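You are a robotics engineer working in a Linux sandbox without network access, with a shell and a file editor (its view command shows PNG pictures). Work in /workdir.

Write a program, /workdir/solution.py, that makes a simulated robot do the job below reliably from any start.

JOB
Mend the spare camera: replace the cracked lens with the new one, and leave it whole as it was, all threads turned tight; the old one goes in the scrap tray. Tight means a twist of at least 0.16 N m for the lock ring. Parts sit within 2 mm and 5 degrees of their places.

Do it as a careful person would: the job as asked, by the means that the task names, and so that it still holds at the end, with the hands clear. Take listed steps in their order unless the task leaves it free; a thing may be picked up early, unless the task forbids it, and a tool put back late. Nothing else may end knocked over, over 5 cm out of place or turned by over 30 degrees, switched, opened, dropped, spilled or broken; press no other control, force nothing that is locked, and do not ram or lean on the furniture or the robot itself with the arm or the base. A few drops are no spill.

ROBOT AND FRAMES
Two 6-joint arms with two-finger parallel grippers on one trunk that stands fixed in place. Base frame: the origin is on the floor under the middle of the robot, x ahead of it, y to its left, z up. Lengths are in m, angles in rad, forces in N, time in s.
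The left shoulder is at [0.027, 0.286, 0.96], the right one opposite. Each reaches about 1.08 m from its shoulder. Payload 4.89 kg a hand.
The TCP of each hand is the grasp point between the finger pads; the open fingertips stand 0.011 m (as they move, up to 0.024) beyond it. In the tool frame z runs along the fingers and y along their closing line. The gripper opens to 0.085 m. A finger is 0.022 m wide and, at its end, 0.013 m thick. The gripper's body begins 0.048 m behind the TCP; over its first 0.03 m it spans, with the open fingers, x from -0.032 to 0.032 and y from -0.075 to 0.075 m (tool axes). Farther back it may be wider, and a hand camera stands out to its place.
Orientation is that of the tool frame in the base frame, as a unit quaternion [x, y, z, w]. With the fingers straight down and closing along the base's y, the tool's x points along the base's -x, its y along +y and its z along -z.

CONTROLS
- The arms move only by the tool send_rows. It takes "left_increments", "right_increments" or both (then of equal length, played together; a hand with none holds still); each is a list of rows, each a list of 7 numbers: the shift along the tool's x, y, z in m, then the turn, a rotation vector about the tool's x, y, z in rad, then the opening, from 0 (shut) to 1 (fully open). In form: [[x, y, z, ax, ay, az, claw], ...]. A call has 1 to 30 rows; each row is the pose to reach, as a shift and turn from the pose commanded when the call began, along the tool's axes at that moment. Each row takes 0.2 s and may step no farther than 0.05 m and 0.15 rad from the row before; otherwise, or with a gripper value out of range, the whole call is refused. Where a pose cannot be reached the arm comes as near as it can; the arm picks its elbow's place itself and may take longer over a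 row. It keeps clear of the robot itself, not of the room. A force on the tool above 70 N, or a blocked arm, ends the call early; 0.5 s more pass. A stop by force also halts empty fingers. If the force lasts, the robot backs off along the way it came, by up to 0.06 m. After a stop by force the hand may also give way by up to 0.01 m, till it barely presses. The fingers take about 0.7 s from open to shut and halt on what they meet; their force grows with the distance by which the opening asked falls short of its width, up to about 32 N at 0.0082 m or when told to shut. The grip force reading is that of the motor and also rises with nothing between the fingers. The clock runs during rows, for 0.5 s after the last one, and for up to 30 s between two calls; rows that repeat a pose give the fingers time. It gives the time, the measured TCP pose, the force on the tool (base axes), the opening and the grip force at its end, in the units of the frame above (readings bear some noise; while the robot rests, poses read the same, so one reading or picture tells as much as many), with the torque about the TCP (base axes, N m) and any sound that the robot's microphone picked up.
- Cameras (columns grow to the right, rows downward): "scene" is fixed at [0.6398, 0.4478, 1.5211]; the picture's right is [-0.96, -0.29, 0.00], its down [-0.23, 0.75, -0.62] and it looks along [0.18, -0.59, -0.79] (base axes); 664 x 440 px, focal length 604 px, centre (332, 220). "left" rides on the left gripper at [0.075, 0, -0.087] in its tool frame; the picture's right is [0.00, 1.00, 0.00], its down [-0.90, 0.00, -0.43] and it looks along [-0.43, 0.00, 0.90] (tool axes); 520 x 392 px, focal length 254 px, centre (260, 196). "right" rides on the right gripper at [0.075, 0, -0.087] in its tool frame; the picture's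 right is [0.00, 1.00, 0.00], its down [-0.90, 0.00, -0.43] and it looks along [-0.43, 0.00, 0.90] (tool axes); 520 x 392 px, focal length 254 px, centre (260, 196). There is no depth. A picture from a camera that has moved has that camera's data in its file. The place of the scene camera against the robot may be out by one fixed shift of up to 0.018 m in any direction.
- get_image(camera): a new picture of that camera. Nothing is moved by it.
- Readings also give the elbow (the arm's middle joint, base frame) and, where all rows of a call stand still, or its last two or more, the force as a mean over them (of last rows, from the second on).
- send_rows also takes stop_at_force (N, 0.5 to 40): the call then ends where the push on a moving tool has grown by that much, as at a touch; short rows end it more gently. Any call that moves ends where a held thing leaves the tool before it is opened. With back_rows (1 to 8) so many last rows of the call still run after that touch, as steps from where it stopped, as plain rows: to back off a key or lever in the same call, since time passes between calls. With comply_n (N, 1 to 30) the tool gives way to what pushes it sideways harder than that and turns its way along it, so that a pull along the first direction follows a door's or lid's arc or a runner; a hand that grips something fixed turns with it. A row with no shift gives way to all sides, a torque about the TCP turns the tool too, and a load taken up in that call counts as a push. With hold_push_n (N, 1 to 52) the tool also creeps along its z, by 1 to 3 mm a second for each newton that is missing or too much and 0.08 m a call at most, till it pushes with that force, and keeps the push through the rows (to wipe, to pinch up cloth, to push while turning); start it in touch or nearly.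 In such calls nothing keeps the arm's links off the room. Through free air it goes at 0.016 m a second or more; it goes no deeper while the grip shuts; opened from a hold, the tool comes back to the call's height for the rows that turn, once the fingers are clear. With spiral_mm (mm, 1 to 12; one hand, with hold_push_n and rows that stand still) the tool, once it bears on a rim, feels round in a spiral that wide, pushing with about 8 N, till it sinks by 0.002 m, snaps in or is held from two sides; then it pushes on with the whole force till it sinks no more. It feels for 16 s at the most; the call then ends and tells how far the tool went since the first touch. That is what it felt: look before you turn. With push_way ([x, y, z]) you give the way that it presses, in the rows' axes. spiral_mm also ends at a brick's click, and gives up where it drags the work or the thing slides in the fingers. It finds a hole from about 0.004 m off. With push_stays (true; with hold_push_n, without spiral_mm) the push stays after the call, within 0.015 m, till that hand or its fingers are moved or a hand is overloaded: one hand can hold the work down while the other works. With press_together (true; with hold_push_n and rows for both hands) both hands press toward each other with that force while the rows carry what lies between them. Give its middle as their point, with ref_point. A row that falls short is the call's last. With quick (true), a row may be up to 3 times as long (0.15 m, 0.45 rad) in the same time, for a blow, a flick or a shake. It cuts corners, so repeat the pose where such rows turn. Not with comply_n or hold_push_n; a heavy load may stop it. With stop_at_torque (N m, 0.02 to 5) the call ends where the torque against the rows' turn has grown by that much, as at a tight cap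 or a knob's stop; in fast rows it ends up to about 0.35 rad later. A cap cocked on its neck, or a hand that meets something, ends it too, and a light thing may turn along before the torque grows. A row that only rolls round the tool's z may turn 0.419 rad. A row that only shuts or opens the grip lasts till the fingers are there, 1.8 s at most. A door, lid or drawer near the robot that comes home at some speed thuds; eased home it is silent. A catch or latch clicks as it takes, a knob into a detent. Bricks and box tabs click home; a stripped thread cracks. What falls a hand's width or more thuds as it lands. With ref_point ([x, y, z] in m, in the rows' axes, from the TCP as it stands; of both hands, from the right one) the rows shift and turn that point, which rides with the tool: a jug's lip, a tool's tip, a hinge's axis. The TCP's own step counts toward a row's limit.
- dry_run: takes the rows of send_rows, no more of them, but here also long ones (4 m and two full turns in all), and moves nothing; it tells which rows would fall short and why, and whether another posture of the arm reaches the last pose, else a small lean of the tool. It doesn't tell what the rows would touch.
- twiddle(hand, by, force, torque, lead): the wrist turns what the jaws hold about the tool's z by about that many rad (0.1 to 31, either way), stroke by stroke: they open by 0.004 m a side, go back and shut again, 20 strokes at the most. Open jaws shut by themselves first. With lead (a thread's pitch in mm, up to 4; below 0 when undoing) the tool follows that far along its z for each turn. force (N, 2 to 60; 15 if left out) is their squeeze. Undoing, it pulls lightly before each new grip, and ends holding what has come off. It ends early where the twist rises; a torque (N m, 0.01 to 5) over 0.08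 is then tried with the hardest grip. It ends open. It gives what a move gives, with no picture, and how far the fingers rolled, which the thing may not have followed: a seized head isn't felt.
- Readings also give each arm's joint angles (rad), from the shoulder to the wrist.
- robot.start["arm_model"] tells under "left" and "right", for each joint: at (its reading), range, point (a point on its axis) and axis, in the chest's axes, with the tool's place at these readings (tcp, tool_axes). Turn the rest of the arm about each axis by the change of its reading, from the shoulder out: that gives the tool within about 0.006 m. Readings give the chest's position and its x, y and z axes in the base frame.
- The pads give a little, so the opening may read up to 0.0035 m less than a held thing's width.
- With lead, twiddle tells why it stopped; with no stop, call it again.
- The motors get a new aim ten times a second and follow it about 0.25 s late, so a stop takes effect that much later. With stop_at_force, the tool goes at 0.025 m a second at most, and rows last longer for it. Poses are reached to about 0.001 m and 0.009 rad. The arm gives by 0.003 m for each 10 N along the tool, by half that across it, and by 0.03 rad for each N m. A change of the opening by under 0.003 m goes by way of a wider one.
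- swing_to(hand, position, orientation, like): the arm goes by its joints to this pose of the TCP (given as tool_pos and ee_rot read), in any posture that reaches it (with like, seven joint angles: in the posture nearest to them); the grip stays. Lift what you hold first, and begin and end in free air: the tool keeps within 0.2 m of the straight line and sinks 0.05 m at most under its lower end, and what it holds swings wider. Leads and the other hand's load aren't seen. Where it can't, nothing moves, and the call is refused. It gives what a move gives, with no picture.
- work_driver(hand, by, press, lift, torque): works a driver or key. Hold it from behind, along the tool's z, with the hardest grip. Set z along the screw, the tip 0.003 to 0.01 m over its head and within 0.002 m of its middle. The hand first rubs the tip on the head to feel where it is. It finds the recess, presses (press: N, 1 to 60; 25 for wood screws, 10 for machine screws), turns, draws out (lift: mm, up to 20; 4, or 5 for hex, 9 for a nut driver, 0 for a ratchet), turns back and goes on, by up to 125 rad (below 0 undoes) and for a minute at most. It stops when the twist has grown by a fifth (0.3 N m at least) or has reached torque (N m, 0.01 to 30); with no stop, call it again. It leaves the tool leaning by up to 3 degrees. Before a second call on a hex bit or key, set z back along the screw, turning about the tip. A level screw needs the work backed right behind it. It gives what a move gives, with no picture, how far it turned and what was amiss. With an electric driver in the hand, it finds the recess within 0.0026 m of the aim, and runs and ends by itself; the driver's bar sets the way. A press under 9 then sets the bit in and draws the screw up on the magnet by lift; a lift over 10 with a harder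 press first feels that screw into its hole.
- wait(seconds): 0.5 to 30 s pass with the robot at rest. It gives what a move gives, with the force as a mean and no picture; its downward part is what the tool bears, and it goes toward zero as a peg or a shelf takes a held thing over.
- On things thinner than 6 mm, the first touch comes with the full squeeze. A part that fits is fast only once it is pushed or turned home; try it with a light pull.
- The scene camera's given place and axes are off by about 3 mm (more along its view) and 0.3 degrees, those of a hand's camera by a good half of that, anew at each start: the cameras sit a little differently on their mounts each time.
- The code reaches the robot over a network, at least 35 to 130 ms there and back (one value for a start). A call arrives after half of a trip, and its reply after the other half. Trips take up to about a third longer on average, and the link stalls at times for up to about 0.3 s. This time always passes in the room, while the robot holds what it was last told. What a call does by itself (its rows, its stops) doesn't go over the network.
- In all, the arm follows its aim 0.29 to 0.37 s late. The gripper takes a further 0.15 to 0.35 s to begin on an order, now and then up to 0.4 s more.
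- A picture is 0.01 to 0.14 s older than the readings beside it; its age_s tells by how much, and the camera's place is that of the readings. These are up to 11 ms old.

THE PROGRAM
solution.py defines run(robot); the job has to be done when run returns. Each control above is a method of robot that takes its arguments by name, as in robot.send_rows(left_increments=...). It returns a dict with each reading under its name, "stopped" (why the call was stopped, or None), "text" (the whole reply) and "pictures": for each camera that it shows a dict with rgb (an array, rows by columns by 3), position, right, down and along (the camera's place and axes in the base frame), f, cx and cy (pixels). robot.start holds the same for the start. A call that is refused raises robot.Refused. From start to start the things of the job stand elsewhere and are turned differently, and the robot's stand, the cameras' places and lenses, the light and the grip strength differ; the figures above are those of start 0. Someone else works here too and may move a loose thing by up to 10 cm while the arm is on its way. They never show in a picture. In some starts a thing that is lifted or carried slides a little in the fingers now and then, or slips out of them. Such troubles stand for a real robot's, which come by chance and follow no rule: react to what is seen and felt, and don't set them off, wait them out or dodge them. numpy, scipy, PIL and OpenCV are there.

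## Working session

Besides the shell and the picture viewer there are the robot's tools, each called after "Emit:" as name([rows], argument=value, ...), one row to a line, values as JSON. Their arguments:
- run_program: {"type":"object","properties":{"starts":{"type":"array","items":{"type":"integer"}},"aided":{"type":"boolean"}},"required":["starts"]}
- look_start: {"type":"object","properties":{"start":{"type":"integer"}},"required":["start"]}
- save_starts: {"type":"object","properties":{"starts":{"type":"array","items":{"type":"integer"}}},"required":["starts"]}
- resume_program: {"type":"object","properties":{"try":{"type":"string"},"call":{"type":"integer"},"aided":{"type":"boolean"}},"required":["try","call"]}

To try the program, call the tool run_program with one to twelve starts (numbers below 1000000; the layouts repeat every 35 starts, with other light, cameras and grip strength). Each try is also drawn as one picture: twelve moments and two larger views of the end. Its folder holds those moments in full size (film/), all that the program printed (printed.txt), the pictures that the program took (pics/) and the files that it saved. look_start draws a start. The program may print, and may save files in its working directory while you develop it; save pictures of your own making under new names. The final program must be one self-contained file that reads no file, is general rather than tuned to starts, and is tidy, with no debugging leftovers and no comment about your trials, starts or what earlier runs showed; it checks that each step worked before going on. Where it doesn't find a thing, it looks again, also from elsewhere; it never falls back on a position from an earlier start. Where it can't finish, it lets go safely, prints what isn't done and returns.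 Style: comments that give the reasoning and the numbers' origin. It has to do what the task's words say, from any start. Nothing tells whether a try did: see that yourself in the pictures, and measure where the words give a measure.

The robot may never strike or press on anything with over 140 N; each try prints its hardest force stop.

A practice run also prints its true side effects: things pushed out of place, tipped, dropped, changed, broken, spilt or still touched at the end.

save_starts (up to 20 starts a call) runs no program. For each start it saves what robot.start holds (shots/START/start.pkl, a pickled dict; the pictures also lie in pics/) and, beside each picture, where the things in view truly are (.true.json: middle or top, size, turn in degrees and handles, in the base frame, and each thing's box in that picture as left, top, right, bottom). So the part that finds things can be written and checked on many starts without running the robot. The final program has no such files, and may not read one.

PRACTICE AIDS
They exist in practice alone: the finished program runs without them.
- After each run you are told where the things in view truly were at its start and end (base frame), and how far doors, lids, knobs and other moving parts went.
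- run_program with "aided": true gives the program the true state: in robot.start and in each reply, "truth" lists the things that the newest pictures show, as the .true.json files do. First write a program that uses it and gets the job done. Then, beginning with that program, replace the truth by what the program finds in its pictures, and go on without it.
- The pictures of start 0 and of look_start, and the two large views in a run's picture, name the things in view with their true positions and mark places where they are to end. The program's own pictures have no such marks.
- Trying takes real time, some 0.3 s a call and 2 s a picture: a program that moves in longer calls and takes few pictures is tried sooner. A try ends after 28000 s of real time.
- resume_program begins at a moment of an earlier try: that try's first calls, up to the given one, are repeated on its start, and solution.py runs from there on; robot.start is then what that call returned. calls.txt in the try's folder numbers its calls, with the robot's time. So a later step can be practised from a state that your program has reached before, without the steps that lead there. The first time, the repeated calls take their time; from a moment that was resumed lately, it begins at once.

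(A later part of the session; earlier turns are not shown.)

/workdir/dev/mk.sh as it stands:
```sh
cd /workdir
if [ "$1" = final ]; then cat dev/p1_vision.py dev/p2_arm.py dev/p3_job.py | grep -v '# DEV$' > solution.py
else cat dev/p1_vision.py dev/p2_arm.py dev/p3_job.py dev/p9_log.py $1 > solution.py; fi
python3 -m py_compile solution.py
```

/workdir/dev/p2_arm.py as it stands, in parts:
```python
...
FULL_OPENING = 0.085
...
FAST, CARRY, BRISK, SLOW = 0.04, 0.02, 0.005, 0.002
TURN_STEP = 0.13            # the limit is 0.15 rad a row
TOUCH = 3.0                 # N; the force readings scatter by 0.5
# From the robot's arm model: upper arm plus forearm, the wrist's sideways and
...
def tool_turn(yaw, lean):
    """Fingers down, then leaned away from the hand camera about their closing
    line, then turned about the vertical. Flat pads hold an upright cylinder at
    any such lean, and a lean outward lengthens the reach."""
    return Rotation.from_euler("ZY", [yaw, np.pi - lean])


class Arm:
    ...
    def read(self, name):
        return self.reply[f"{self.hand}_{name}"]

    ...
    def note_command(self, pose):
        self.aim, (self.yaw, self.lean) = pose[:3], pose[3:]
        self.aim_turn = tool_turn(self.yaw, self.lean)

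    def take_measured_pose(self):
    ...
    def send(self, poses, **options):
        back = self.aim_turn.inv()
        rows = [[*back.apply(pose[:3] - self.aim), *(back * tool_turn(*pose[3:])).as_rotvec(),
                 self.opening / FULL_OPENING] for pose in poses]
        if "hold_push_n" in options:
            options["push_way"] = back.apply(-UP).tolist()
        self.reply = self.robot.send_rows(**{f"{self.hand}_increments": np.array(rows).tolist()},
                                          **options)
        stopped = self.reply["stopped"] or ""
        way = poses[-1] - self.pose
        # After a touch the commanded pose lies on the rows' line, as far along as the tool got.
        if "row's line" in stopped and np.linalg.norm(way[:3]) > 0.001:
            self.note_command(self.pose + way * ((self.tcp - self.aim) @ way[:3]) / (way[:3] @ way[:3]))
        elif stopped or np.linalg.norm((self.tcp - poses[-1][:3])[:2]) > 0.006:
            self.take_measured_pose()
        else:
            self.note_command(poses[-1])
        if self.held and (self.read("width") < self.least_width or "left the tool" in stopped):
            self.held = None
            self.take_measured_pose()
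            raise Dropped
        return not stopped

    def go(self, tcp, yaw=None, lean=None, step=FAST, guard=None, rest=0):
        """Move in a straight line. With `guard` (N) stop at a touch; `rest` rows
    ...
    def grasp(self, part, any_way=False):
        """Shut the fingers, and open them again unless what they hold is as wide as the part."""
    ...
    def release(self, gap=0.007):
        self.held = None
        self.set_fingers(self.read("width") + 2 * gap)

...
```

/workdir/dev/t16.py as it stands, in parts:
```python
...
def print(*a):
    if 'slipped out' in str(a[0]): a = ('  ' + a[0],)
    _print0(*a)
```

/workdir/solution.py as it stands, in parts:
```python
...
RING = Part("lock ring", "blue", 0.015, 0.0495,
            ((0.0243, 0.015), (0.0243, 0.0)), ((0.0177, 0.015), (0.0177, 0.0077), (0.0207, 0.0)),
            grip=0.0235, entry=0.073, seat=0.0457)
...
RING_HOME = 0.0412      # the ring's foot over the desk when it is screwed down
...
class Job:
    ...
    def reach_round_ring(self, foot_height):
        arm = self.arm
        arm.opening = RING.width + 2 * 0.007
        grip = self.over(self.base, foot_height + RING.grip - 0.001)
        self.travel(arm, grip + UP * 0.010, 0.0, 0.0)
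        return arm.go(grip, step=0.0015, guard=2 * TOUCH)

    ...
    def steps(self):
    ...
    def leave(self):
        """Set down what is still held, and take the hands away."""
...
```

```bash
cd /workdir && python3 - <<'EOF'
p='dev/p2_arm.py'; s=open(p).read()
def rep(a,b):
    global s
    assert s.count(a)==1,(s.count(a),a)
    s=s.replace(a,b)
rep('''        back = self.aim_turn.inv()
        rows = [[*back.apply(pose[:3] - self.aim), *(back * tool_turn(*pose[3:])).as_rotvec(),
                 self.opening / FULL_OPENING] for pose in poses]
''','''        back, turn, rows = self.aim_turn.inv(), self.aim_turn, []
        for pose in poses:
            # A blocked move may leave the hand more askew than one row can take back.
            step = (turn.inv() * tool_turn(*pose[3:])).as_rotvec()
            turn = turn * Rotation.from_rotvec(step / max(1, np.linalg.norm(step) / MOST_TURN))
            rows.append([*back.apply(pose[:3] - self.aim), *(back * turn).as_rotvec(),
                         self.opening / FULL_OPENING])
''')
rep('''            self.note_command(poses[-1])
''','''            self.note_command(poses[-1])
            self.aim_turn = turn
''')
rep('''TURN_STEP = 0.13            # the limit is 0.15 rad a row
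''','''TURN_STEP, MOST_TURN = 0.13, 0.145      # the limit is 0.15 rad a row
''')
open(p,'w').write(s)
EOF
cat > dev/t17.py <<'EOF'


# probe: the job as it is, then the twist that the ring holds against undoing
def run(robot):
    job = Job(robot)
    arm = job.arms[0]
    # knock the hand askew first, to try the row limiter
    robot_reply = robot.send_rows(right_increments=[[0, 0, 0, 0.1 * k, 0, 0, 1] for k in range(1, 6)])
    arm.reply = robot_reply; arm.take_measured_pose()
    arm.go(arm.aim + [0, 0, 0.01]); arm.go(arm.aim, yaw=0.5); arm.go(arm.aim, yaw=0.0, rest=2)
    print("askew left", round((arm.turn.inv() * tool_turn(arm.yaw, arm.lean)).magnitude(), 3))
    for name, step in job.steps():
        if name == "put the lock ring back":       # a different thread phase each time
            turn = np.random.default_rng(int(job.base[0] * 1e7)).uniform(-1.4, 1.4)
            job.misses.append((job.places[RING], turn))
        step()
    arm = job.arm
    c = [x for x in arm.robot.get_image(camera=arm.hand)["truth"] + robot.get_image(camera="scene")["truth"] if x["name"] == "lock ring"][0]
    job.reach_round_ring(RING_HOME)
    arm.grasp(RING)
    arm.held = None
    zero = robot.wait(seconds=1)[arm.hand + "_moment"][2]
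    out = []
    for by in [0.005] * 12 + [0.06] * 4:
        arm.go(arm.aim, yaw=arm.yaw + by, step=0.01, rest=2)
        out.append(round(abs(arm.read("moment")[2] - zero), 2))
    print("ring at", c["centre"], c["yaw"], "twist while undoing", out)
    arm.release()
    job.leave()
EOF
bash dev/mk.sh final && python3 dev/lint.py && cp solution.py dev/final_next.py && cat dev/final_next.py dev/t17.py > solution.py
```

```text
undefined set()
missing attrs set()
1547 lines
```

Emit:
run_program(starts=[1052,1055,1059,27,14,20], aided=true)

```text
start 1052: the program ran to its end; ended at 512 s after 181 calls; force stops 0; side effects: none; picture: runs/036_start1052/film.png
truly, at the start (base frame, m): new lens middle [0.78, -0.104, 0.764], turned 31.0 degrees; lens hood middle [0.83, 0.01, 0.809], turned -90.0 degrees; lock ring middle [0.83, 0.01, 0.799], turned -90.0 degrees; cracked lens middle [0.83, 0.01, 0.797], turned -90.0 degrees; scrap tray top [0.86, 0.18, 0.754], turned -90.0 degrees
truly, at the end (base frame, m): new lens middle [0.83, 0.01, 0.797], turned 44.0 degrees; lens hood middle [0.83, 0.01, 0.809], turned -86.0 degrees; lock ring middle [0.83, 0.01, 0.799], turned -117.0 degrees; cracked lens middle [0.864, 0.181, 0.768], turned -90.0 degrees; scrap tray top [0.86, 0.18, 0.754], turned -90.0 degrees
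askew left 0.005
ring at [0.83, 0.01, 0.799] -134.0 twist while undoing [0.01, 0.05, 0.0, 0.02, 0.01, 0.01, 0.01, 0.08, 0.05, 0.05, 0.05, 0.06, 0.03, 0.22, 0.15, 0.17]

start 1055: the program ran to its end; ended at 493 s after 177 calls; force stops 0; side effects: none; picture: runs/036_start1055/film.png
truly, at the start (base frame, m): new lens middle [0.84, -0.259, 0.764], turned -92.0 degrees; lens hood middle [0.78, -0.09, 0.809], turned -90.0 degrees; lock ring middle [0.78, -0.09, 0.799], turned -90.0 degrees; cracked lens middle [0.78, -0.09, 0.797], turned -90.0 degrees; scrap tray top [0.728, -0.241, 0.754], turned 77.0 degrees; scrap tray middle [0.728, -0.241, 0.761], turned 77.0 degrees
truly, at the end (base frame, m): new lens middle [0.78, -0.09, 0.797], turned -86.0 degrees; lens hood middle [0.78, -0.09, 0.809], turned -85.0 degrees; lock ring middle [0.78, -0.09, 0.799], turned -32.0 degrees; cracked lens middle [0.73, -0.241, 0.768], turned -102.0 degrees; scrap tray top [0.728, -0.241, 0.754], turned 77.0 degrees; scrap tray middle [0.728, -0.241, 0.761], turned 77.0 degrees
askew left 0.005
ring at [0.78, -0.09, 0.799] -48.0 twist while undoing [0.02, 0.25, 0.27, 0.3, 0.21, 0.27, 0.26, 0.25, 0.2, 0.21, 0.24, 0.18, 0.03, 0.05, 0.2, 0.23]

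start 1059: the program ran to its end; ended at 498 s after 179 calls; force stops 0; side effects: none; picture: runs/036_start1059/film.png
truly, at the start (base frame, m): new lens middle [0.829, -0.043, 0.764], turned -114.0 degrees; lens hood middle [0.73, 0.01, 0.809], turned -90.0 degrees; lock ring middle [0.73, 0.01, 0.799], turned -90.0 degrees; cracked lens middle [0.73, 0.01, 0.797], turned -90.0 degrees; scrap tray top [0.667, -0.109, 0.754], turned 104.0 degrees; scrap tray middle [0.667, -0.109, 0.761], turned 104.0 degrees; computer mouse middle [0.92, -0.165, 0.769], turned -82.0 degrees
truly, at the end (base frame, m): new lens middle [0.73, 0.01, 0.797], turned -111.0 degrees; lens hood middle [0.73, 0.01, 0.809], turned -89.0 degrees; lock ring middle [0.73, 0.01, 0.799], turned -92.0 degrees; cracked lens middle [0.668, -0.109, 0.768], turned -78.0 degrees; scrap tray top [0.667, -0.109, 0.754], turned 104.0 degrees; scrap tray middle [0.667, -0.109, 0.761], turned 104.0 degrees
askew left 0.004
ring at [0.73, 0.01, 0.799] -108.0 twist while undoing [0.03, 0.06, 0.06, 0.05, 0.08, 0.06, 0.05, 0.09, 0.08, 0.1, 0.02, 0.04, 0.05, 0.08, 0.23, 0.19]

start 27: the program ran to its end; ended at 499 s after 177 calls; force stops 0; side effects: none; picture: runs/036_start27/film.png
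truly, at the start (base frame, m): new lens middle [0.69, -0.063, 0.764], turned -109.0 degrees; lens hood middle [0.73, 0.06, 0.809], turned -90.0 degrees; lock ring middle [0.73, 0.06, 0.799], turned -90.0 degrees; cracked lens middle [0.73, 0.06, 0.797], turned -90.0 degrees; scrap tray top [0.694, 0.152, 0.757], turned -88.0 degrees; scrap tray middle [0.694, 0.152, 0.764], turned -88.0 degrees; computer mouse middle [0.92, -0.115, 0.769], turned -82.0 degrees; white wire middle [0.95, -0.35, 0.754]; red wire middle [0.988, -0.332, 0.754]; servo battery box middle [1.025, -0.145, 0.76], turned -90.0 degrees
truly, at the end (base frame, m): new lens middle [0.73, 0.06, 0.797], turned -111.0 degrees; lens hood middle [0.73, 0.06, 0.809], turned -89.0 degrees; lock ring middle [0.73, 0.06, 0.799], turned 170.0 degrees; cracked lens middle [0.697, 0.153, 0.771], turned -84.0 degrees; scrap tray top [0.694, 0.152, 0.757], turned -88.0 degrees; scrap tray middle [0.694, 0.152, 0.764], turned -88.0 degrees
askew left 0.006
ring at [0.73, 0.06, 0.799] 155.0 twist while undoing [0.25, 0.2, 0.26, 0.29, 0.19, 0.19, 0.25, 0.17, 0.27, 0.19, 0.1, 0.14, 0.25, 0.18, 0.04, 0.06]

start 14: the program ran to its end; ended at 483 s after 175 calls; force stops 0; side effects: none; picture: runs/036_start14/film.png
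truly, at the start (base frame, m): new lens middle [0.933, -0.211, 0.764], turned -67.0 degrees; lens hood middle [0.83, -0.14, 0.809], turned -90.0 degrees; lock ring middle [0.83, -0.14, 0.799], turned -90.0 degrees; cracked lens middle [0.83, -0.14, 0.797], turned -90.0 degrees; scrap tray top [0.86, 0.03, 0.754], turned -90.0 degrees
truly, at the end (base frame, m): new lens middle [0.83, -0.14, 0.797], turned -58.0 degrees; lens hood middle [0.83, -0.14, 0.809], turned -89.0 degrees; lock ring middle [0.83, -0.14, 0.799], turned -62.0 degrees; cracked lens middle [0.862, 0.032, 0.768], turned -96.0 degrees; scrap tray top [0.86, 0.03, 0.754], turned -90.0 degrees
askew left 0.004
ring at [0.83, -0.14, 0.799] -79.0 twist while undoing [0.02, 0.04, 0.03, 0.08, 0.05, 0.03, 0.03, 0.07, 0.07, 0.01, 0.05, 0.02, 0.03, 0.01, 0.26, 0.21]

start 20: the program ran to its end; ended at 511 s after 179 calls; force stops 0; side effects: none; picture: runs/036_start20/film.png
truly, at the start (base frame, m): new lens middle [0.873, -0.267, 0.764], turned -22.0 degrees; lens hood middle [0.83, -0.04, 0.809], turned -90.0 degrees; lock ring middle [0.83, -0.04, 0.799], turned -90.0 degrees; cracked lens middle [0.83, -0.04, 0.797], turned -90.0 degrees; scrap tray top [0.86, 0.13, 0.754], turned -90.0 degrees; scrap tray middle [0.86, 0.13, 0.761], turned -90.0 degrees
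truly, at the end (base frame, m): new lens middle [0.83, -0.04, 0.797], turned -16.0 degrees; lens hood middle [0.83, -0.04, 0.809], turned -80.0 degrees; lock ring middle [0.83, -0.04, 0.799], turned -100.0 degrees; cracked lens middle [0.861, 0.131, 0.768], turned -90.0 degrees; scrap tray top [0.86, 0.13, 0.754], turned -90.0 degrees
askew left 0.006
ring at [0.83, -0.04, 0.799] -115.0 twist while undoing [0.23, 0.27, 0.34, 0.21, 0.27, 0.34, 0.26, 0.3, 0.33, 0.28, 0.24, 0.33, 0.35, 0.3, 0.26, 0.19]
```

```bash
cd /workdir && bash dev/mk.sh final && cmp solution.py dev/final_next.py && md5sum solution.py && tail -14 solution.py
```

```text
6daeff6d7eb3dccc6689ded6a924f732  solution.py
                print("A part slipped out of the fingers.")
            self.stand_by(arm)


def run(robot):
    job = Job(robot)
    steps = job.steps()
    try:
        while steps:
            steps[0][1]()
            print("Done:", steps.pop(0)[0])
    except (Unfinished, robot.Refused) as trouble:
        print(f"Stopped: {trouble}. Not done: " + "; ".join(name for name, _ in steps))
    job.leave()
```

Emit:
run_program(starts=[2112,2113,2114,2115,2116,2117,2118,2119,2120,2121,2122,2123])

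```text
start 2112: the program ran to its end; ended at 466 s after 150 calls; force stops 0; side effects: none; picture: runs/037_start2112/film.png
truly, at the start (base frame, m): new lens middle [0.839, -0.238, 0.764], turned 113.0 degrees; lens hood middle [0.83, -0.14, 0.809], turned -90.0 degrees; lock ring middle [0.83, -0.14, 0.799], turned -90.0 degrees; cracked lens middle [0.83, -0.14, 0.797], turned -90.0 degrees; scrap tray top [0.863, -0.046, 0.757], turned 20.0 degrees; scrap tray middle [0.863, -0.046, 0.764], turned 20.0 degrees
truly, at the end (base frame, m): new lens middle [0.83, -0.14, 0.797], turned 70.0 degrees; lens hood middle [0.83, -0.14, 0.809], turned -90.0 degrees; lock ring middle [0.83, -0.14, 0.799], turned -90.0 degrees; cracked lens middle [0.865, -0.044, 0.771], turned -160.0 degrees; scrap tray top [0.863, -0.046, 0.757], turned 20.0 degrees
Done: find the camera, the tray and the new lens
Done: take off the lock ring
Done: take off the hood
Done: take out the cracked lens
Done: put in the new lens
Done: put the hood back
Done: put the lock ring back
Done: tighten the lock ring
Done: see that the cracked lens is in the tray

start 2113: the program ran to its end; ended at 502 s after 172 calls; force stops 0; side effects: none; picture: runs/037_start2113/film.png
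truly, at the start (base frame, m): new lens middle [0.762, -0.134, 0.764], turned -28.0 degrees; lens hood middle [0.78, -0.04, 0.809], turned -90.0 degrees; lock ring middle [0.78, -0.04, 0.799], turned -90.0 degrees; cracked lens middle [0.78, -0.04, 0.797], turned -90.0 degrees; scrap tray top [0.769, 0.053, 0.757], turned 171.0 degrees; scrap tray middle [0.769, 0.053, 0.764], turned 171.0 degrees; computer mouse middle [0.97, -0.215, 0.769], turned -82.0 degrees
truly, at the end (base frame, m): new lens middle [0.78, -0.04, 0.797], turned -72.0 degrees; lens hood middle [0.78, -0.041, 0.809], turned -110.0 degrees; lock ring middle [0.78, -0.04, 0.799], turned -97.0 degrees; cracked lens middle [0.771, 0.054, 0.771], turned 1.0 degrees; scrap tray top [0.769, 0.053, 0.757], turned 171.0 degrees
Done: find the camera, the tray and the new lens
Done: take off the lock ring
Done: take off the hood
Done: take out the cracked lens
Done: put in the new lens
Done: put the hood back
Done: put the lock ring back
Done: tighten the lock ring
Done: see that the cracked lens is in the tray

start 2114: the program ran to its end; ended at 456 s after 149 calls; force stops 0; side effects: none; picture: runs/037_start2114/film.png
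truly, at the start (base frame, m): new lens middle [0.933, -0.211, 0.764], turned -67.0 degrees; lens hood middle [0.83, -0.14, 0.809], turned -90.0 degrees; lock ring middle [0.83, -0.14, 0.799], turned -90.0 degrees; cracked lens middle [0.83, -0.14, 0.797], turned -90.0 degrees; scrap tray top [0.86, 0.03, 0.754], turned -90.0 degrees
truly, at the end (base frame, m): new lens middle [0.83, -0.14, 0.797], turned -68.0 degrees; lens hood middle [0.83, -0.14, 0.809], turned -90.0 degrees; lock ring middle [0.83, -0.14, 0.799], turned -148.0 degrees; cracked lens middle [0.863, 0.031, 0.768], turned -89.0 degrees; scrap tray top [0.86, 0.03, 0.754], turned -90.0 degrees
Done: find the camera, the tray and the new lens
Done: take off the lock ring
Done: take off the hood
Done: take out the cracked lens
Done: put in the new lens
Done: put the hood back
Done: put the lock ring back
Done: tighten the lock ring
Done: see that the cracked lens is in the tray

start 2115: the program ran to its end; ended at 514 s after 167 calls; force stops 0; side effects: none; picture: runs/037_start2115/film.png
truly, at the start (base frame, m): new lens middle [0.852, -0.154, 0.764], turned -80.0 degrees; lens hood middle [0.88, -0.04, 0.809], turned -90.0 degrees; lock ring middle [0.88, -0.04, 0.799], turned -90.0 degrees; cracked lens middle [0.88, -0.04, 0.797], turned -90.0 degrees; scrap tray top [0.91, 0.13, 0.754], turned -90.0 degrees
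truly, at the end (base frame, m): new lens middle [0.88, -0.04, 0.797], turned -83.0 degrees; lens hood middle [0.88, -0.04, 0.809], turned -80.0 degrees; lock ring middle [0.88, -0.04, 0.799], turned -106.0 degrees; cracked lens middle [0.911, 0.132, 0.768], turned -72.0 degrees; scrap tray top [0.91, 0.13, 0.754], turned -90.0 degrees
Done: find the camera, the tray and the new lens
Done: take off the lock ring
Done: take off the hood
Done: take out the cracked lens
Done: put in the new lens
Done: put the hood back
Done: put the lock ring back
Done: tighten the lock ring
Done: see that the cracked lens is in the tray

start 2116: the program ran to its end; ended at 447 s after 147 calls; force stops 0; side effects: none; picture: runs/037_start2116/film.png
truly, at the start (base frame, m): new lens middle [0.72, -0.224, 0.764], turned -149.0 degrees; lens hood middle [0.73, -0.09, 0.809], turned -90.0 degrees; lock ring middle [0.73, -0.09, 0.799], turned -90.0 degrees; cracked lens middle [0.73, -0.09, 0.797], turned -90.0 degrees; scrap tray top [0.76, 0.08, 0.754], turned -90.0 degrees; scrap tray middle [0.76, 0.08, 0.761], turned -90.0 degrees; keyboard middle [0.96, 0.04, 0.763], turned -87.0 degrees
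truly, at the end (base frame, m): new lens middle [0.73, -0.09, 0.797], turned -147.0 degrees; lens hood middle [0.73, -0.09, 0.809], turned -86.0 degrees; lock ring middle [0.73, -0.09, 0.799], turned -79.0 degrees; cracked lens middle [0.762, 0.08, 0.768], turned -90.0 degrees; scrap tray top [0.76, 0.08, 0.754], turned -90.0 degrees
Done: find the camera, the tray and the new lens
Done: take off the lock ring
Done: take off the hood
Done: take out the cracked lens
Done: put in the new lens
Done: put the hood back
Done: put the lock ring back
Done: tighten the lock ring
Done: see that the cracked lens is in the tray

start 2117: the program ran to its end; ended at 439 s after 149 calls; force stops 0; side effects: none; picture: runs/037_start2117/film.png
truly, at the start (base frame, m): new lens middle [0.84, -0.314, 0.764], turned -169.0 degrees; lens hood middle [0.83, -0.09, 0.809], turned -90.0 degrees; lock ring middle [0.83, -0.09, 0.799], turned -90.0 degrees; cracked lens middle [0.83, -0.09, 0.797], turned -90.0 degrees; scrap tray top [0.86, 0.08, 0.754], turned -90.0 degrees; scrap tray middle [0.86, 0.08, 0.761], turned -90.0 degrees
truly, at the end (base frame, m): new lens middle [0.83, -0.09, 0.797], turned -167.0 degrees; lens hood middle [0.83, -0.09, 0.809], turned -94.0 degrees; lock ring middle [0.83, -0.09, 0.799], turned -99.0 degrees; cracked lens middle [0.863, 0.082, 0.768], turned -99.0 degrees; scrap tray top [0.86, 0.08, 0.754], turned -90.0 degrees
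Done: find the camera, the tray and the new lens
Done: take off the lock ring
Done: take off the hood
Done: take out the cracked lens
Done: put in the new lens
Done: put the hood back
Done: put the lock ring back
Done: tighten the lock ring
Done: see that the cracked lens is in the tray

start 2118: the program ran to its end; ended at 462 s after 148 calls; force stops 0; side effects: none; picture: runs/037_start2118/film.png
truly, at the start (base frame, m): new lens middle [0.862, -0.282, 0.764], turned 131.0 degrees; lens hood middle [0.83, -0.14, 0.809], turned -90.0 degrees; lock ring middle [0.83, -0.14, 0.799], turned -90.0 degrees; cracked lens middle [0.83, -0.14, 0.797], turned -90.0 degrees; scrap tray top [0.86, 0.03, 0.754], turned -90.0 degrees; scrap tray middle [0.86, 0.03, 0.761], turned -90.0 degrees
truly, at the end (base frame, m): new lens middle [0.83, -0.14, 0.797], turned 144.0 degrees; lens hood middle [0.83, -0.14, 0.809], turned -91.0 degrees; lock ring middle [0.83, -0.14, 0.799], turned -97.0 degrees; cracked lens middle [0.86, 0.031, 0.768], turned -100.0 degrees; scrap tray top [0.86, 0.03, 0.754], turned -90.0 degrees
Done: find the camera, the tray and the new lens
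Done: take off the lock ring
Done: take off the hood
Done: take out the cracked lens
Done: put in the new lens
Done: put the hood back
Done: put the lock ring back
Done: tighten the lock ring
Done: see that the cracked lens is in the tray

start 2119: the program ran to its end; ended at 462 s after 152 calls; force stops 0; side effects: none; picture: runs/037_start2119/film.png
truly, at the start (base frame, m): new lens middle [0.894, -0.174, 0.764], turned -29.0 degrees; lens hood middle [0.88, -0.04, 0.809], turned -90.0 degrees; lock ring middle [0.88, -0.04, 0.799], turned -90.0 degrees; cracked lens middle [0.88, -0.04, 0.797], turned -90.0 degrees; scrap tray top [0.91, 0.13, 0.754], turned -90.0 degrees
truly, at the end (base frame, m): new lens middle [0.88, -0.041, 0.797], turned -36.0 degrees; lens hood middle [0.88, -0.041, 0.809], turned -88.0 degrees; lock ring middle [0.88, -0.04, 0.799], turned -89.0 degrees; cracked lens middle [0.912, 0.131, 0.768], turned -69.0 degrees; scrap tray top [0.91, 0.13, 0.754], turned -90.0 degrees
Done: find the camera, the tray and the new lens
Done: take off the lock ring
Done: take off the hood
Done: take out the cracked lens
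Done: put in the new lens
Done: put the hood back
Done: put the lock ring back
Done: tighten the lock ring
Done: see that the cracked lens is in the tray

start 2120: the program ran to its end; ended at 468 s after 152 calls; force stops 0; side effects: none; picture: runs/037_start2120/film.png
truly, at the start (base frame, m): new lens middle [0.873, -0.267, 0.764], turned -22.0 degrees; lens hood middle [0.83, -0.04, 0.809], turned -90.0 degrees; lock ring middle [0.83, -0.04, 0.799], turned -90.0 degrees; cracked lens middle [0.83, -0.04, 0.797], turned -90.0 degrees; scrap tray top [0.86, 0.13, 0.754], turned -90.0 degrees; scrap tray middle [0.86, 0.13, 0.761], turned -90.0 degrees
truly, at the end (base frame, m): new lens middle [0.83, -0.04, 0.797], turned -28.0 degrees; lens hood middle [0.83, -0.04, 0.809], turned -74.0 degrees; lock ring middle [0.83, -0.04, 0.799], turned -90.0 degrees; cracked lens middle [0.86, 0.131, 0.768], turned -90.0 degrees; scrap tray top [0.86, 0.13, 0.754], turned -90.0 degrees
Done: find the camera, the tray and the new lens
Done: take off the lock ring
Done: take off the hood
Done: take out the cracked lens
Done: put in the new lens
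Done: put the hood back
Done: put the lock ring back
Done: tighten the lock ring
Done: see that the cracked lens is in the tray

start 2121: the program ran to its end; ended at 460 s after 151 calls; force stops 0; side effects: none; picture: runs/037_start2121/film.png
truly, at the start (base frame, m): new lens middle [0.946, -0.192, 0.764], turned -82.0 degrees; lens hood middle [0.88, -0.04, 0.809], turned -90.0 degrees; lock ring middle [0.88, -0.04, 0.799], turned -90.0 degrees; cracked lens middle [0.88, -0.04, 0.797], turned -90.0 degrees; scrap tray top [0.91, 0.13, 0.754], turned -90.0 degrees; scrap tray middle [0.91, 0.13, 0.761], turned -90.0 degrees
truly, at the end (base frame, m): new lens middle [0.88, -0.04, 0.797], turned -51.0 degrees; lens hood middle [0.88, -0.04, 0.809], turned -82.0 degrees; lock ring middle [0.88, -0.04, 0.799], turned -77.0 degrees; cracked lens middle [0.911, 0.131, 0.768], turned -68.0 degrees; scrap tray top [0.91, 0.13, 0.754], turned -90.0 degrees
Done: find the camera, the tray and the new lens
Done: take off the lock ring
Done: take off the hood
Done: take out the cracked lens
Done: put in the new lens
Done: put the hood back
Done: put the lock ring back
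Done: tighten the lock ring
Done: see that the cracked lens is in the tray

start 2122: the program ran to its end; ended at 459 s after 147 calls; force stops 0; side effects: none; picture: runs/037_start2122/film.png
truly, at the start (base frame, m): new lens middle [0.802, -0.372, 0.764], turned -57.0 degrees; lens hood middle [0.78, -0.14, 0.809], turned -90.0 degrees; lock ring middle [0.78, -0.14, 0.799], turned -90.0 degrees; cracked lens middle [0.78, -0.14, 0.797], turned -90.0 degrees; scrap tray top [0.691, -0.119, 0.757], turned -127.0 degrees; scrap tray middle [0.691, -0.119, 0.764], turned -127.0 degrees; computer mouse middle [0.97, -0.315, 0.769], turned -82.0 degrees
truly, at the end (base frame, m): new lens middle [0.78, -0.14, 0.797], turned -63.0 degrees; lens hood middle [0.78, -0.141, 0.809], turned -88.0 degrees; lock ring middle [0.78, -0.14, 0.799], turned -107.0 degrees; cracked lens middle [0.696, -0.116, 0.771], turned -123.0 degrees; scrap tray top [0.691, -0.119, 0.757], turned -127.0 degrees; scrap tray middle [0.691, -0.119, 0.764], turned -127.0 degrees
Done: find the camera, the tray and the new lens
Done: take off the lock ring
Done: take off the hood
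Done: take out the cracked lens
Done: put in the new lens
Done: put the hood back
Done: put the lock ring back
Done: tighten the lock ring
Done: see that the cracked lens is in the tray

start 2123: the program ran to its end; ended at 451 s after 150 calls; force stops 0; side effects: none; picture: runs/037_start2123/film.png
truly, at the start (base frame, m): new lens middle [0.959, -0.222, 0.764], turned 37.0 degrees; lens hood middle [0.88, -0.14, 0.809], turned -90.0 degrees; lock ring middle [0.88, -0.14, 0.799], turned -90.0 degrees; cracked lens middle [0.88, -0.14, 0.797], turned -90.0 degrees; scrap tray top [0.91, 0.03, 0.754], turned -90.0 degrees
truly, at the end (base frame, m): new lens middle [0.88, -0.14, 0.797], turned 60.0 degrees; lens hood middle [0.88, -0.14, 0.809], turned -100.0 degrees; lock ring middle [0.88, -0.14, 0.799], turned -87.0 degrees; cracked lens middle [0.911, 0.031, 0.768], turned -78.0 degrees; scrap tray top [0.91, 0.03, 0.754], turned -90.0 degrees
Done: find the camera, the tray and the new lens
Done: take off the lock ring
Done: take off the hood
Done: take out the cracked lens
Done: put in the new lens
Done: put the hood back
Done: put the lock ring back
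Done: tighten the lock ring
Done: see that the cracked lens is in the tray
```

Emit:
run_program(starts=[2124,2125,2126,2127,2128,2129,2130,2131,2132,2133,2134])

```text
start 2124: the program ran to its end; ended at 450 s after 150 calls; force stops 0; side effects: none; picture: runs/038_start2124/film.png
truly, at the start (base frame, m): new lens middle [0.883, -0.111, 0.764], turned -40.0 degrees; lens hood middle [0.78, -0.04, 0.809], turned -90.0 degrees; lock ring middle [0.78, -0.04, 0.799], turned -90.0 degrees; cracked lens middle [0.78, -0.04, 0.797], turned -90.0 degrees; scrap tray top [0.687, -0.004, 0.754], turned -105.0 degrees; scrap tray middle [0.687, -0.004, 0.761], turned -105.0 degrees
truly, at the end (base frame, m): new lens middle [0.78, -0.04, 0.797], turned -25.0 degrees; lens hood middle [0.78, -0.041, 0.809], turned -95.0 degrees; lock ring middle [0.78, -0.04, 0.799], turned -87.0 degrees; cracked lens middle [0.692, -0.005, 0.768], turned -107.0 degrees; scrap tray top [0.687, -0.004, 0.754], turned -105.0 degrees
Done: find the camera, the tray and the new lens
Done: take off the lock ring
Done: take off the hood
Done: take out the cracked lens
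Done: put in the new lens
Done: put the hood back
Done: put the lock ring back
Done: tighten the lock ring
Done: see that the cracked lens is in the tray

start 2125: the program ran to its end; ended at 479 s after 164 calls; force stops 0; side effects: none; picture: runs/038_start2125/film.png
truly, at the start (base frame, m): new lens middle [0.862, -0.097, 0.764], turned -9.0 degrees; lens hood middle [0.83, 0.01, 0.809], turned -90.0 degrees; lock ring middle [0.83, 0.01, 0.799], turned -90.0 degrees; cracked lens middle [0.83, 0.01, 0.797], turned -90.0 degrees; scrap tray top [0.86, 0.18, 0.754], turned -90.0 degrees; scrap tray middle [0.86, 0.18, 0.761], turned -90.0 degrees
truly, at the end (base frame, m): new lens middle [0.83, 0.009, 0.797], turned -62.0 degrees; lens hood middle [0.83, 0.009, 0.809], turned -83.0 degrees; lock ring middle [0.83, 0.01, 0.799], turned -91.0 degrees; cracked lens middle [0.86, 0.182, 0.768], turned -90.0 degrees; scrap tray top [0.86, 0.18, 0.754], turned -90.0 degrees
Done: find the camera, the tray and the new lens
Done: take off the lock ring
Done: take off the hood
Done: take out the cracked lens
Done: put in the new lens
Done: put the hood back
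Done: put the lock ring back
Done: tighten the lock ring
Done: see that the cracked lens is in the tray

start 2126: the program ran to its end; ended at 494 s after 170 calls; force stops 0; side effects: none; picture: runs/038_start2126/film.png
truly, at the start (base frame, m): new lens middle [0.771, -0.136, 0.764], turned 159.0 degrees; lens hood middle [0.78, 0.01, 0.809], turned -90.0 degrees; lock ring middle [0.78, 0.01, 0.799], turned -90.0 degrees; cracked lens middle [0.78, 0.01, 0.797], turned -90.0 degrees; scrap tray top [0.81, 0.18, 0.754], turned -90.0 degrees; scrap tray middle [0.81, 0.18, 0.761], turned -90.0 degrees
truly, at the end (base frame, m): new lens middle [0.78, 0.01, 0.797], turned 163.0 degrees; lens hood middle [0.78, 0.01, 0.809], turned -97.0 degrees; lock ring middle [0.78, 0.01, 0.799], turned -88.0 degrees; cracked lens middle [0.812, 0.182, 0.768], turned -96.0 degrees; scrap tray top [0.81, 0.18, 0.754], turned -90.0 degrees
Done: find the camera, the tray and the new lens
Done: take off the lock ring
Done: take off the hood
Done: take out the cracked lens
Done: put in the new lens
Done: put the hood back
Done: put the lock ring back
Done: tighten the lock ring
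Done: see that the cracked lens is in the tray

start 2127: the program ran to its end; ended at 481 s after 162 calls; force stops 0; side effects: none; picture: runs/038_start2127/film.png
truly, at the start (base frame, m): new lens middle [0.69, -0.063, 0.764], turned -109.0 degrees; lens hood middle [0.73, 0.06, 0.809], turned -90.0 degrees; lock ring middle [0.73, 0.06, 0.799], turned -90.0 degrees; cracked lens middle [0.73, 0.06, 0.797], turned -90.0 degrees; scrap tray top [0.694, 0.152, 0.757], turned -88.0 degrees; scrap tray middle [0.694, 0.152, 0.764], turned -88.0 degrees; keyboard middle [0.96, 0.19, 0.763], turned -87.0 degrees
truly, at the end (base frame, m): new lens middle [0.73, 0.06, 0.797], turned -99.0 degrees; lens hood middle [0.73, 0.06, 0.809], turned -97.0 degrees; lock ring middle [0.73, 0.06, 0.799], turned -88.0 degrees; cracked lens middle [0.701, 0.151, 0.771], turned -84.0 degrees; scrap tray top [0.694, 0.152, 0.757], turned -88.0 degrees; scrap tray middle [0.694, 0.152, 0.764], turned -88.0 degrees
Done: find the camera, the tray and the new lens
Done: take off the lock ring
Done: take off the hood
Done: take out the cracked lens
Done: put in the new lens
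Done: put the hood back
Done: put the lock ring back
Done: tighten the lock ring
Done: see that the cracked lens is in the tray

start 2128: the program ran to its end; ended at 464 s after 148 calls; force stops 0; side effects: none; picture: runs/038_start2128/film.png
truly, at the start (base frame, m): new lens middle [0.833, -0.173, 0.764], turned 149.0 degrees; lens hood middle [0.78, 0.01, 0.809], turned -90.0 degrees; lock ring middle [0.78, 0.01, 0.799], turned -90.0 degrees; cracked lens middle [0.78, 0.01, 0.797], turned -90.0 degrees; scrap tray top [0.81, 0.18, 0.754], turned -90.0 degrees
truly, at the end (base frame, m): new lens middle [0.78, 0.01, 0.797], turned 148.0 degrees; lens hood middle [0.78, 0.01, 0.809], turned -92.0 degrees; lock ring middle [0.78, 0.01, 0.799], turned -98.0 degrees; cracked lens middle [0.812, 0.182, 0.768], turned -91.0 degrees; scrap tray top [0.81, 0.18, 0.754], turned -90.0 degrees
Done: find the camera, the tray and the new lens
Done: take off the lock ring
Done: take off the hood
Done: take out the cracked lens
Done: put in the new lens
Done: put the hood back
Done: put the lock ring back
Done: tighten the lock ring
Done: see that the cracked lens is in the tray

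start 2129: the program ran to its end; ended at 475 s after 150 calls; force stops 0; side effects: none; picture: runs/038_start2129/film.png
truly, at the start (base frame, m): new lens middle [0.686, -0.184, 0.764], turned 111.0 degrees; lens hood middle [0.78, -0.09, 0.809], turned -90.0 degrees; lock ring middle [0.78, -0.09, 0.799], turned -90.0 degrees; cracked lens middle [0.78, -0.09, 0.797], turned -90.0 degrees; scrap tray top [0.81, 0.08, 0.754], turned -90.0 degrees; scrap tray middle [0.81, 0.08, 0.761], turned -90.0 degrees; computer mouse middle [0.97, -0.265, 0.769], turned -82.0 degrees
truly, at the end (base frame, m): new lens middle [0.78, -0.09, 0.797], turned 117.0 degrees; lens hood middle [0.78, -0.09, 0.809], turned -92.0 degrees; lock ring middle [0.78, -0.09, 0.799], turned -89.0 degrees; cracked lens middle [0.807, 0.082, 0.768], turned -90.0 degrees; scrap tray top [0.81, 0.08, 0.754], turned -90.0 degrees
Done: find the camera, the tray and the new lens
Done: take off the lock ring
Done: take off the hood
Done: take out the cracked lens
Done: put in the new lens
Done: put the hood back
Done: put the lock ring back
Done: tighten the lock ring
Done: see that the cracked lens is in the tray

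start 2130: the program ran to its end; ended at 432 s after 148 calls; force stops 0; side effects: none; picture: runs/038_start2130/film.png
truly, at the start (base frame, m): new lens middle [0.808, -0.08, 0.764], turned 176.0 degrees; lens hood middle [0.88, 0.06, 0.809], turned -90.0 degrees; lock ring middle [0.88, 0.06, 0.799], turned -90.0 degrees; cracked lens middle [0.88, 0.06, 0.797], turned -90.0 degrees; scrap tray top [0.91, 0.23, 0.754], turned -90.0 degrees
truly, at the end (base frame, m): new lens middle [0.88, 0.06, 0.797], turned 170.0 degrees; lens hood middle [0.88, 0.06, 0.809], turned -99.0 degrees; lock ring middle [0.88, 0.06, 0.799], turned -107.0 degrees; cracked lens middle [0.912, 0.23, 0.768], turned -90.0 degrees; scrap tray top [0.91, 0.23, 0.754], turned -90.0 degrees
Done: find the camera, the tray and the new lens
Done: take off the lock ring
Done: take off the hood
Done: take out the cracked lens
Done: put in the new lens
Done: put the hood back
Done: put the lock ring back
Done: tighten the lock ring
Done: see that the cracked lens is in the tray

start 2131: the program ran to its end; ended at 446 s after 150 calls; force stops 0; side effects: none; picture: runs/038_start2131/film.png
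truly, at the start (base frame, m): new lens middle [0.925, -0.277, 0.764], turned -91.0 degrees; lens hood middle [0.88, -0.14, 0.809], turned -90.0 degrees; lock ring middle [0.88, -0.14, 0.799], turned -90.0 degrees; cracked lens middle [0.88, -0.14, 0.797], turned -90.0 degrees; scrap tray top [0.91, 0.03, 0.754], turned -90.0 degrees
truly, at the end (base frame, m): new lens middle [0.88, -0.14, 0.797], turned -95.0 degrees; lens hood middle [0.88, -0.141, 0.809], turned -90.0 degrees; lock ring middle [0.88, -0.14, 0.799], turned -80.0 degrees; cracked lens middle [0.911, 0.031, 0.768], turned -83.0 degrees; scrap tray top [0.91, 0.03, 0.754], turned -90.0 degrees
Done: find the camera, the tray and the new lens
Done: take off the lock ring
Done: take off the hood
Done: take out the cracked lens
Done: put in the new lens
Done: put the hood back
Done: put the lock ring back
Done: tighten the lock ring
Done: see that the cracked lens is in the tray

start 2132: the program ran to its end; ended at 451 s after 148 calls; force stops 0; side effects: none; picture: runs/038_start2132/film.png
truly, at the start (base frame, m): new lens middle [0.915, -0.255, 0.764], turned 73.0 degrees; lens hood middle [0.83, -0.09, 0.809], turned -90.0 degrees; lock ring middle [0.83, -0.09, 0.799], turned -90.0 degrees; cracked lens middle [0.83, -0.09, 0.797], turned -90.0 degrees; scrap tray top [0.86, 0.08, 0.754], turned -90.0 degrees; scrap tray middle [0.86, 0.08, 0.761], turned -90.0 degrees
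truly, at the end (base frame, m): new lens middle [0.83, -0.09, 0.797], turned 76.0 degrees; lens hood middle [0.83, -0.09, 0.809], turned -90.0 degrees; lock ring middle [0.83, -0.09, 0.799], turned -85.0 degrees; cracked lens middle [0.861, 0.082, 0.768], turned -81.0 degrees; scrap tray top [0.86, 0.08, 0.754], turned -90.0 degrees
Done: find the camera, the tray and the new lens
Done: take off the lock ring
Done: take off the hood
Done: take out the cracked lens
Done: put in the new lens
Done: put the hood back
Done: put the lock ring back
Done: tighten the lock ring
Done: see that the cracked lens is in the tray

start 2133: the program ran to its end; ended at 464 s after 152 calls; force stops 0; side effects: none; picture: runs/038_start2133/film.png
truly, at the start (base frame, m): new lens middle [0.775, -0.166, 0.764], turned -45.0 degrees; lens hood middle [0.83, -0.04, 0.809], turned -90.0 degrees; lock ring middle [0.83, -0.04, 0.799], turned -90.0 degrees; cracked lens middle [0.83, -0.04, 0.797], turned -90.0 degrees; scrap tray top [0.86, 0.13, 0.754], turned -90.0 degrees; scrap tray middle [0.86, 0.13, 0.761], turned -90.0 degrees
truly, at the end (base frame, m): new lens middle [0.83, -0.04, 0.797], turned -45.0 degrees; lens hood middle [0.83, -0.041, 0.809], turned -82.0 degrees; lock ring middle [0.83, -0.04, 0.799], turned -88.0 degrees; cracked lens middle [0.861, 0.131, 0.768], turned -91.0 degrees; scrap tray top [0.86, 0.13, 0.754], turned -90.0 degrees
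Done: find the camera, the tray and the new lens
Done: take off the lock ring
Done: take off the hood
Done: take out the cracked lens
Done: put in the new lens
Done: put the hood back
Done: put the lock ring back
Done: tighten the lock ring
Done: see that the cracked lens is in the tray

start 2134: the program ran to its end; ended at 482 s after 165 calls; force stops 0; side effects: none; picture: runs/038_start2134/film.png
truly, at the start (base frame, m): new lens middle [0.87, -0.053, 0.764], turned -99.0 degrees; lens hood middle [0.78, 0.01, 0.809], turned -90.0 degrees; lock ring middle [0.78, 0.01, 0.799], turned -90.0 degrees; cracked lens middle [0.78, 0.01, 0.797], turned -90.0 degrees; scrap tray top [0.81, 0.18, 0.754], turned -90.0 degrees; scrap tray middle [0.81, 0.18, 0.761], turned -90.0 degrees
truly, at the end (base frame, m): new lens middle [0.78, 0.01, 0.797], turned -99.0 degrees; lens hood middle [0.78, 0.01, 0.809], turned -99.0 degrees; lock ring middle [0.78, 0.01, 0.799], turned -96.0 degrees; cracked lens middle [0.811, 0.181, 0.768], turned -91.0 degrees; scrap tray top [0.81, 0.18, 0.754], turned -90.0 degrees
Done: find the camera, the tray and the new lens
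Done: take off the lock ring
Done: take off the hood
Done: take out the cracked lens
Done: put in the new lens
Done: put the hood back
Done: put the lock ring back
Done: tighten the lock ring
Done: see that the cracked lens is in the tray
```

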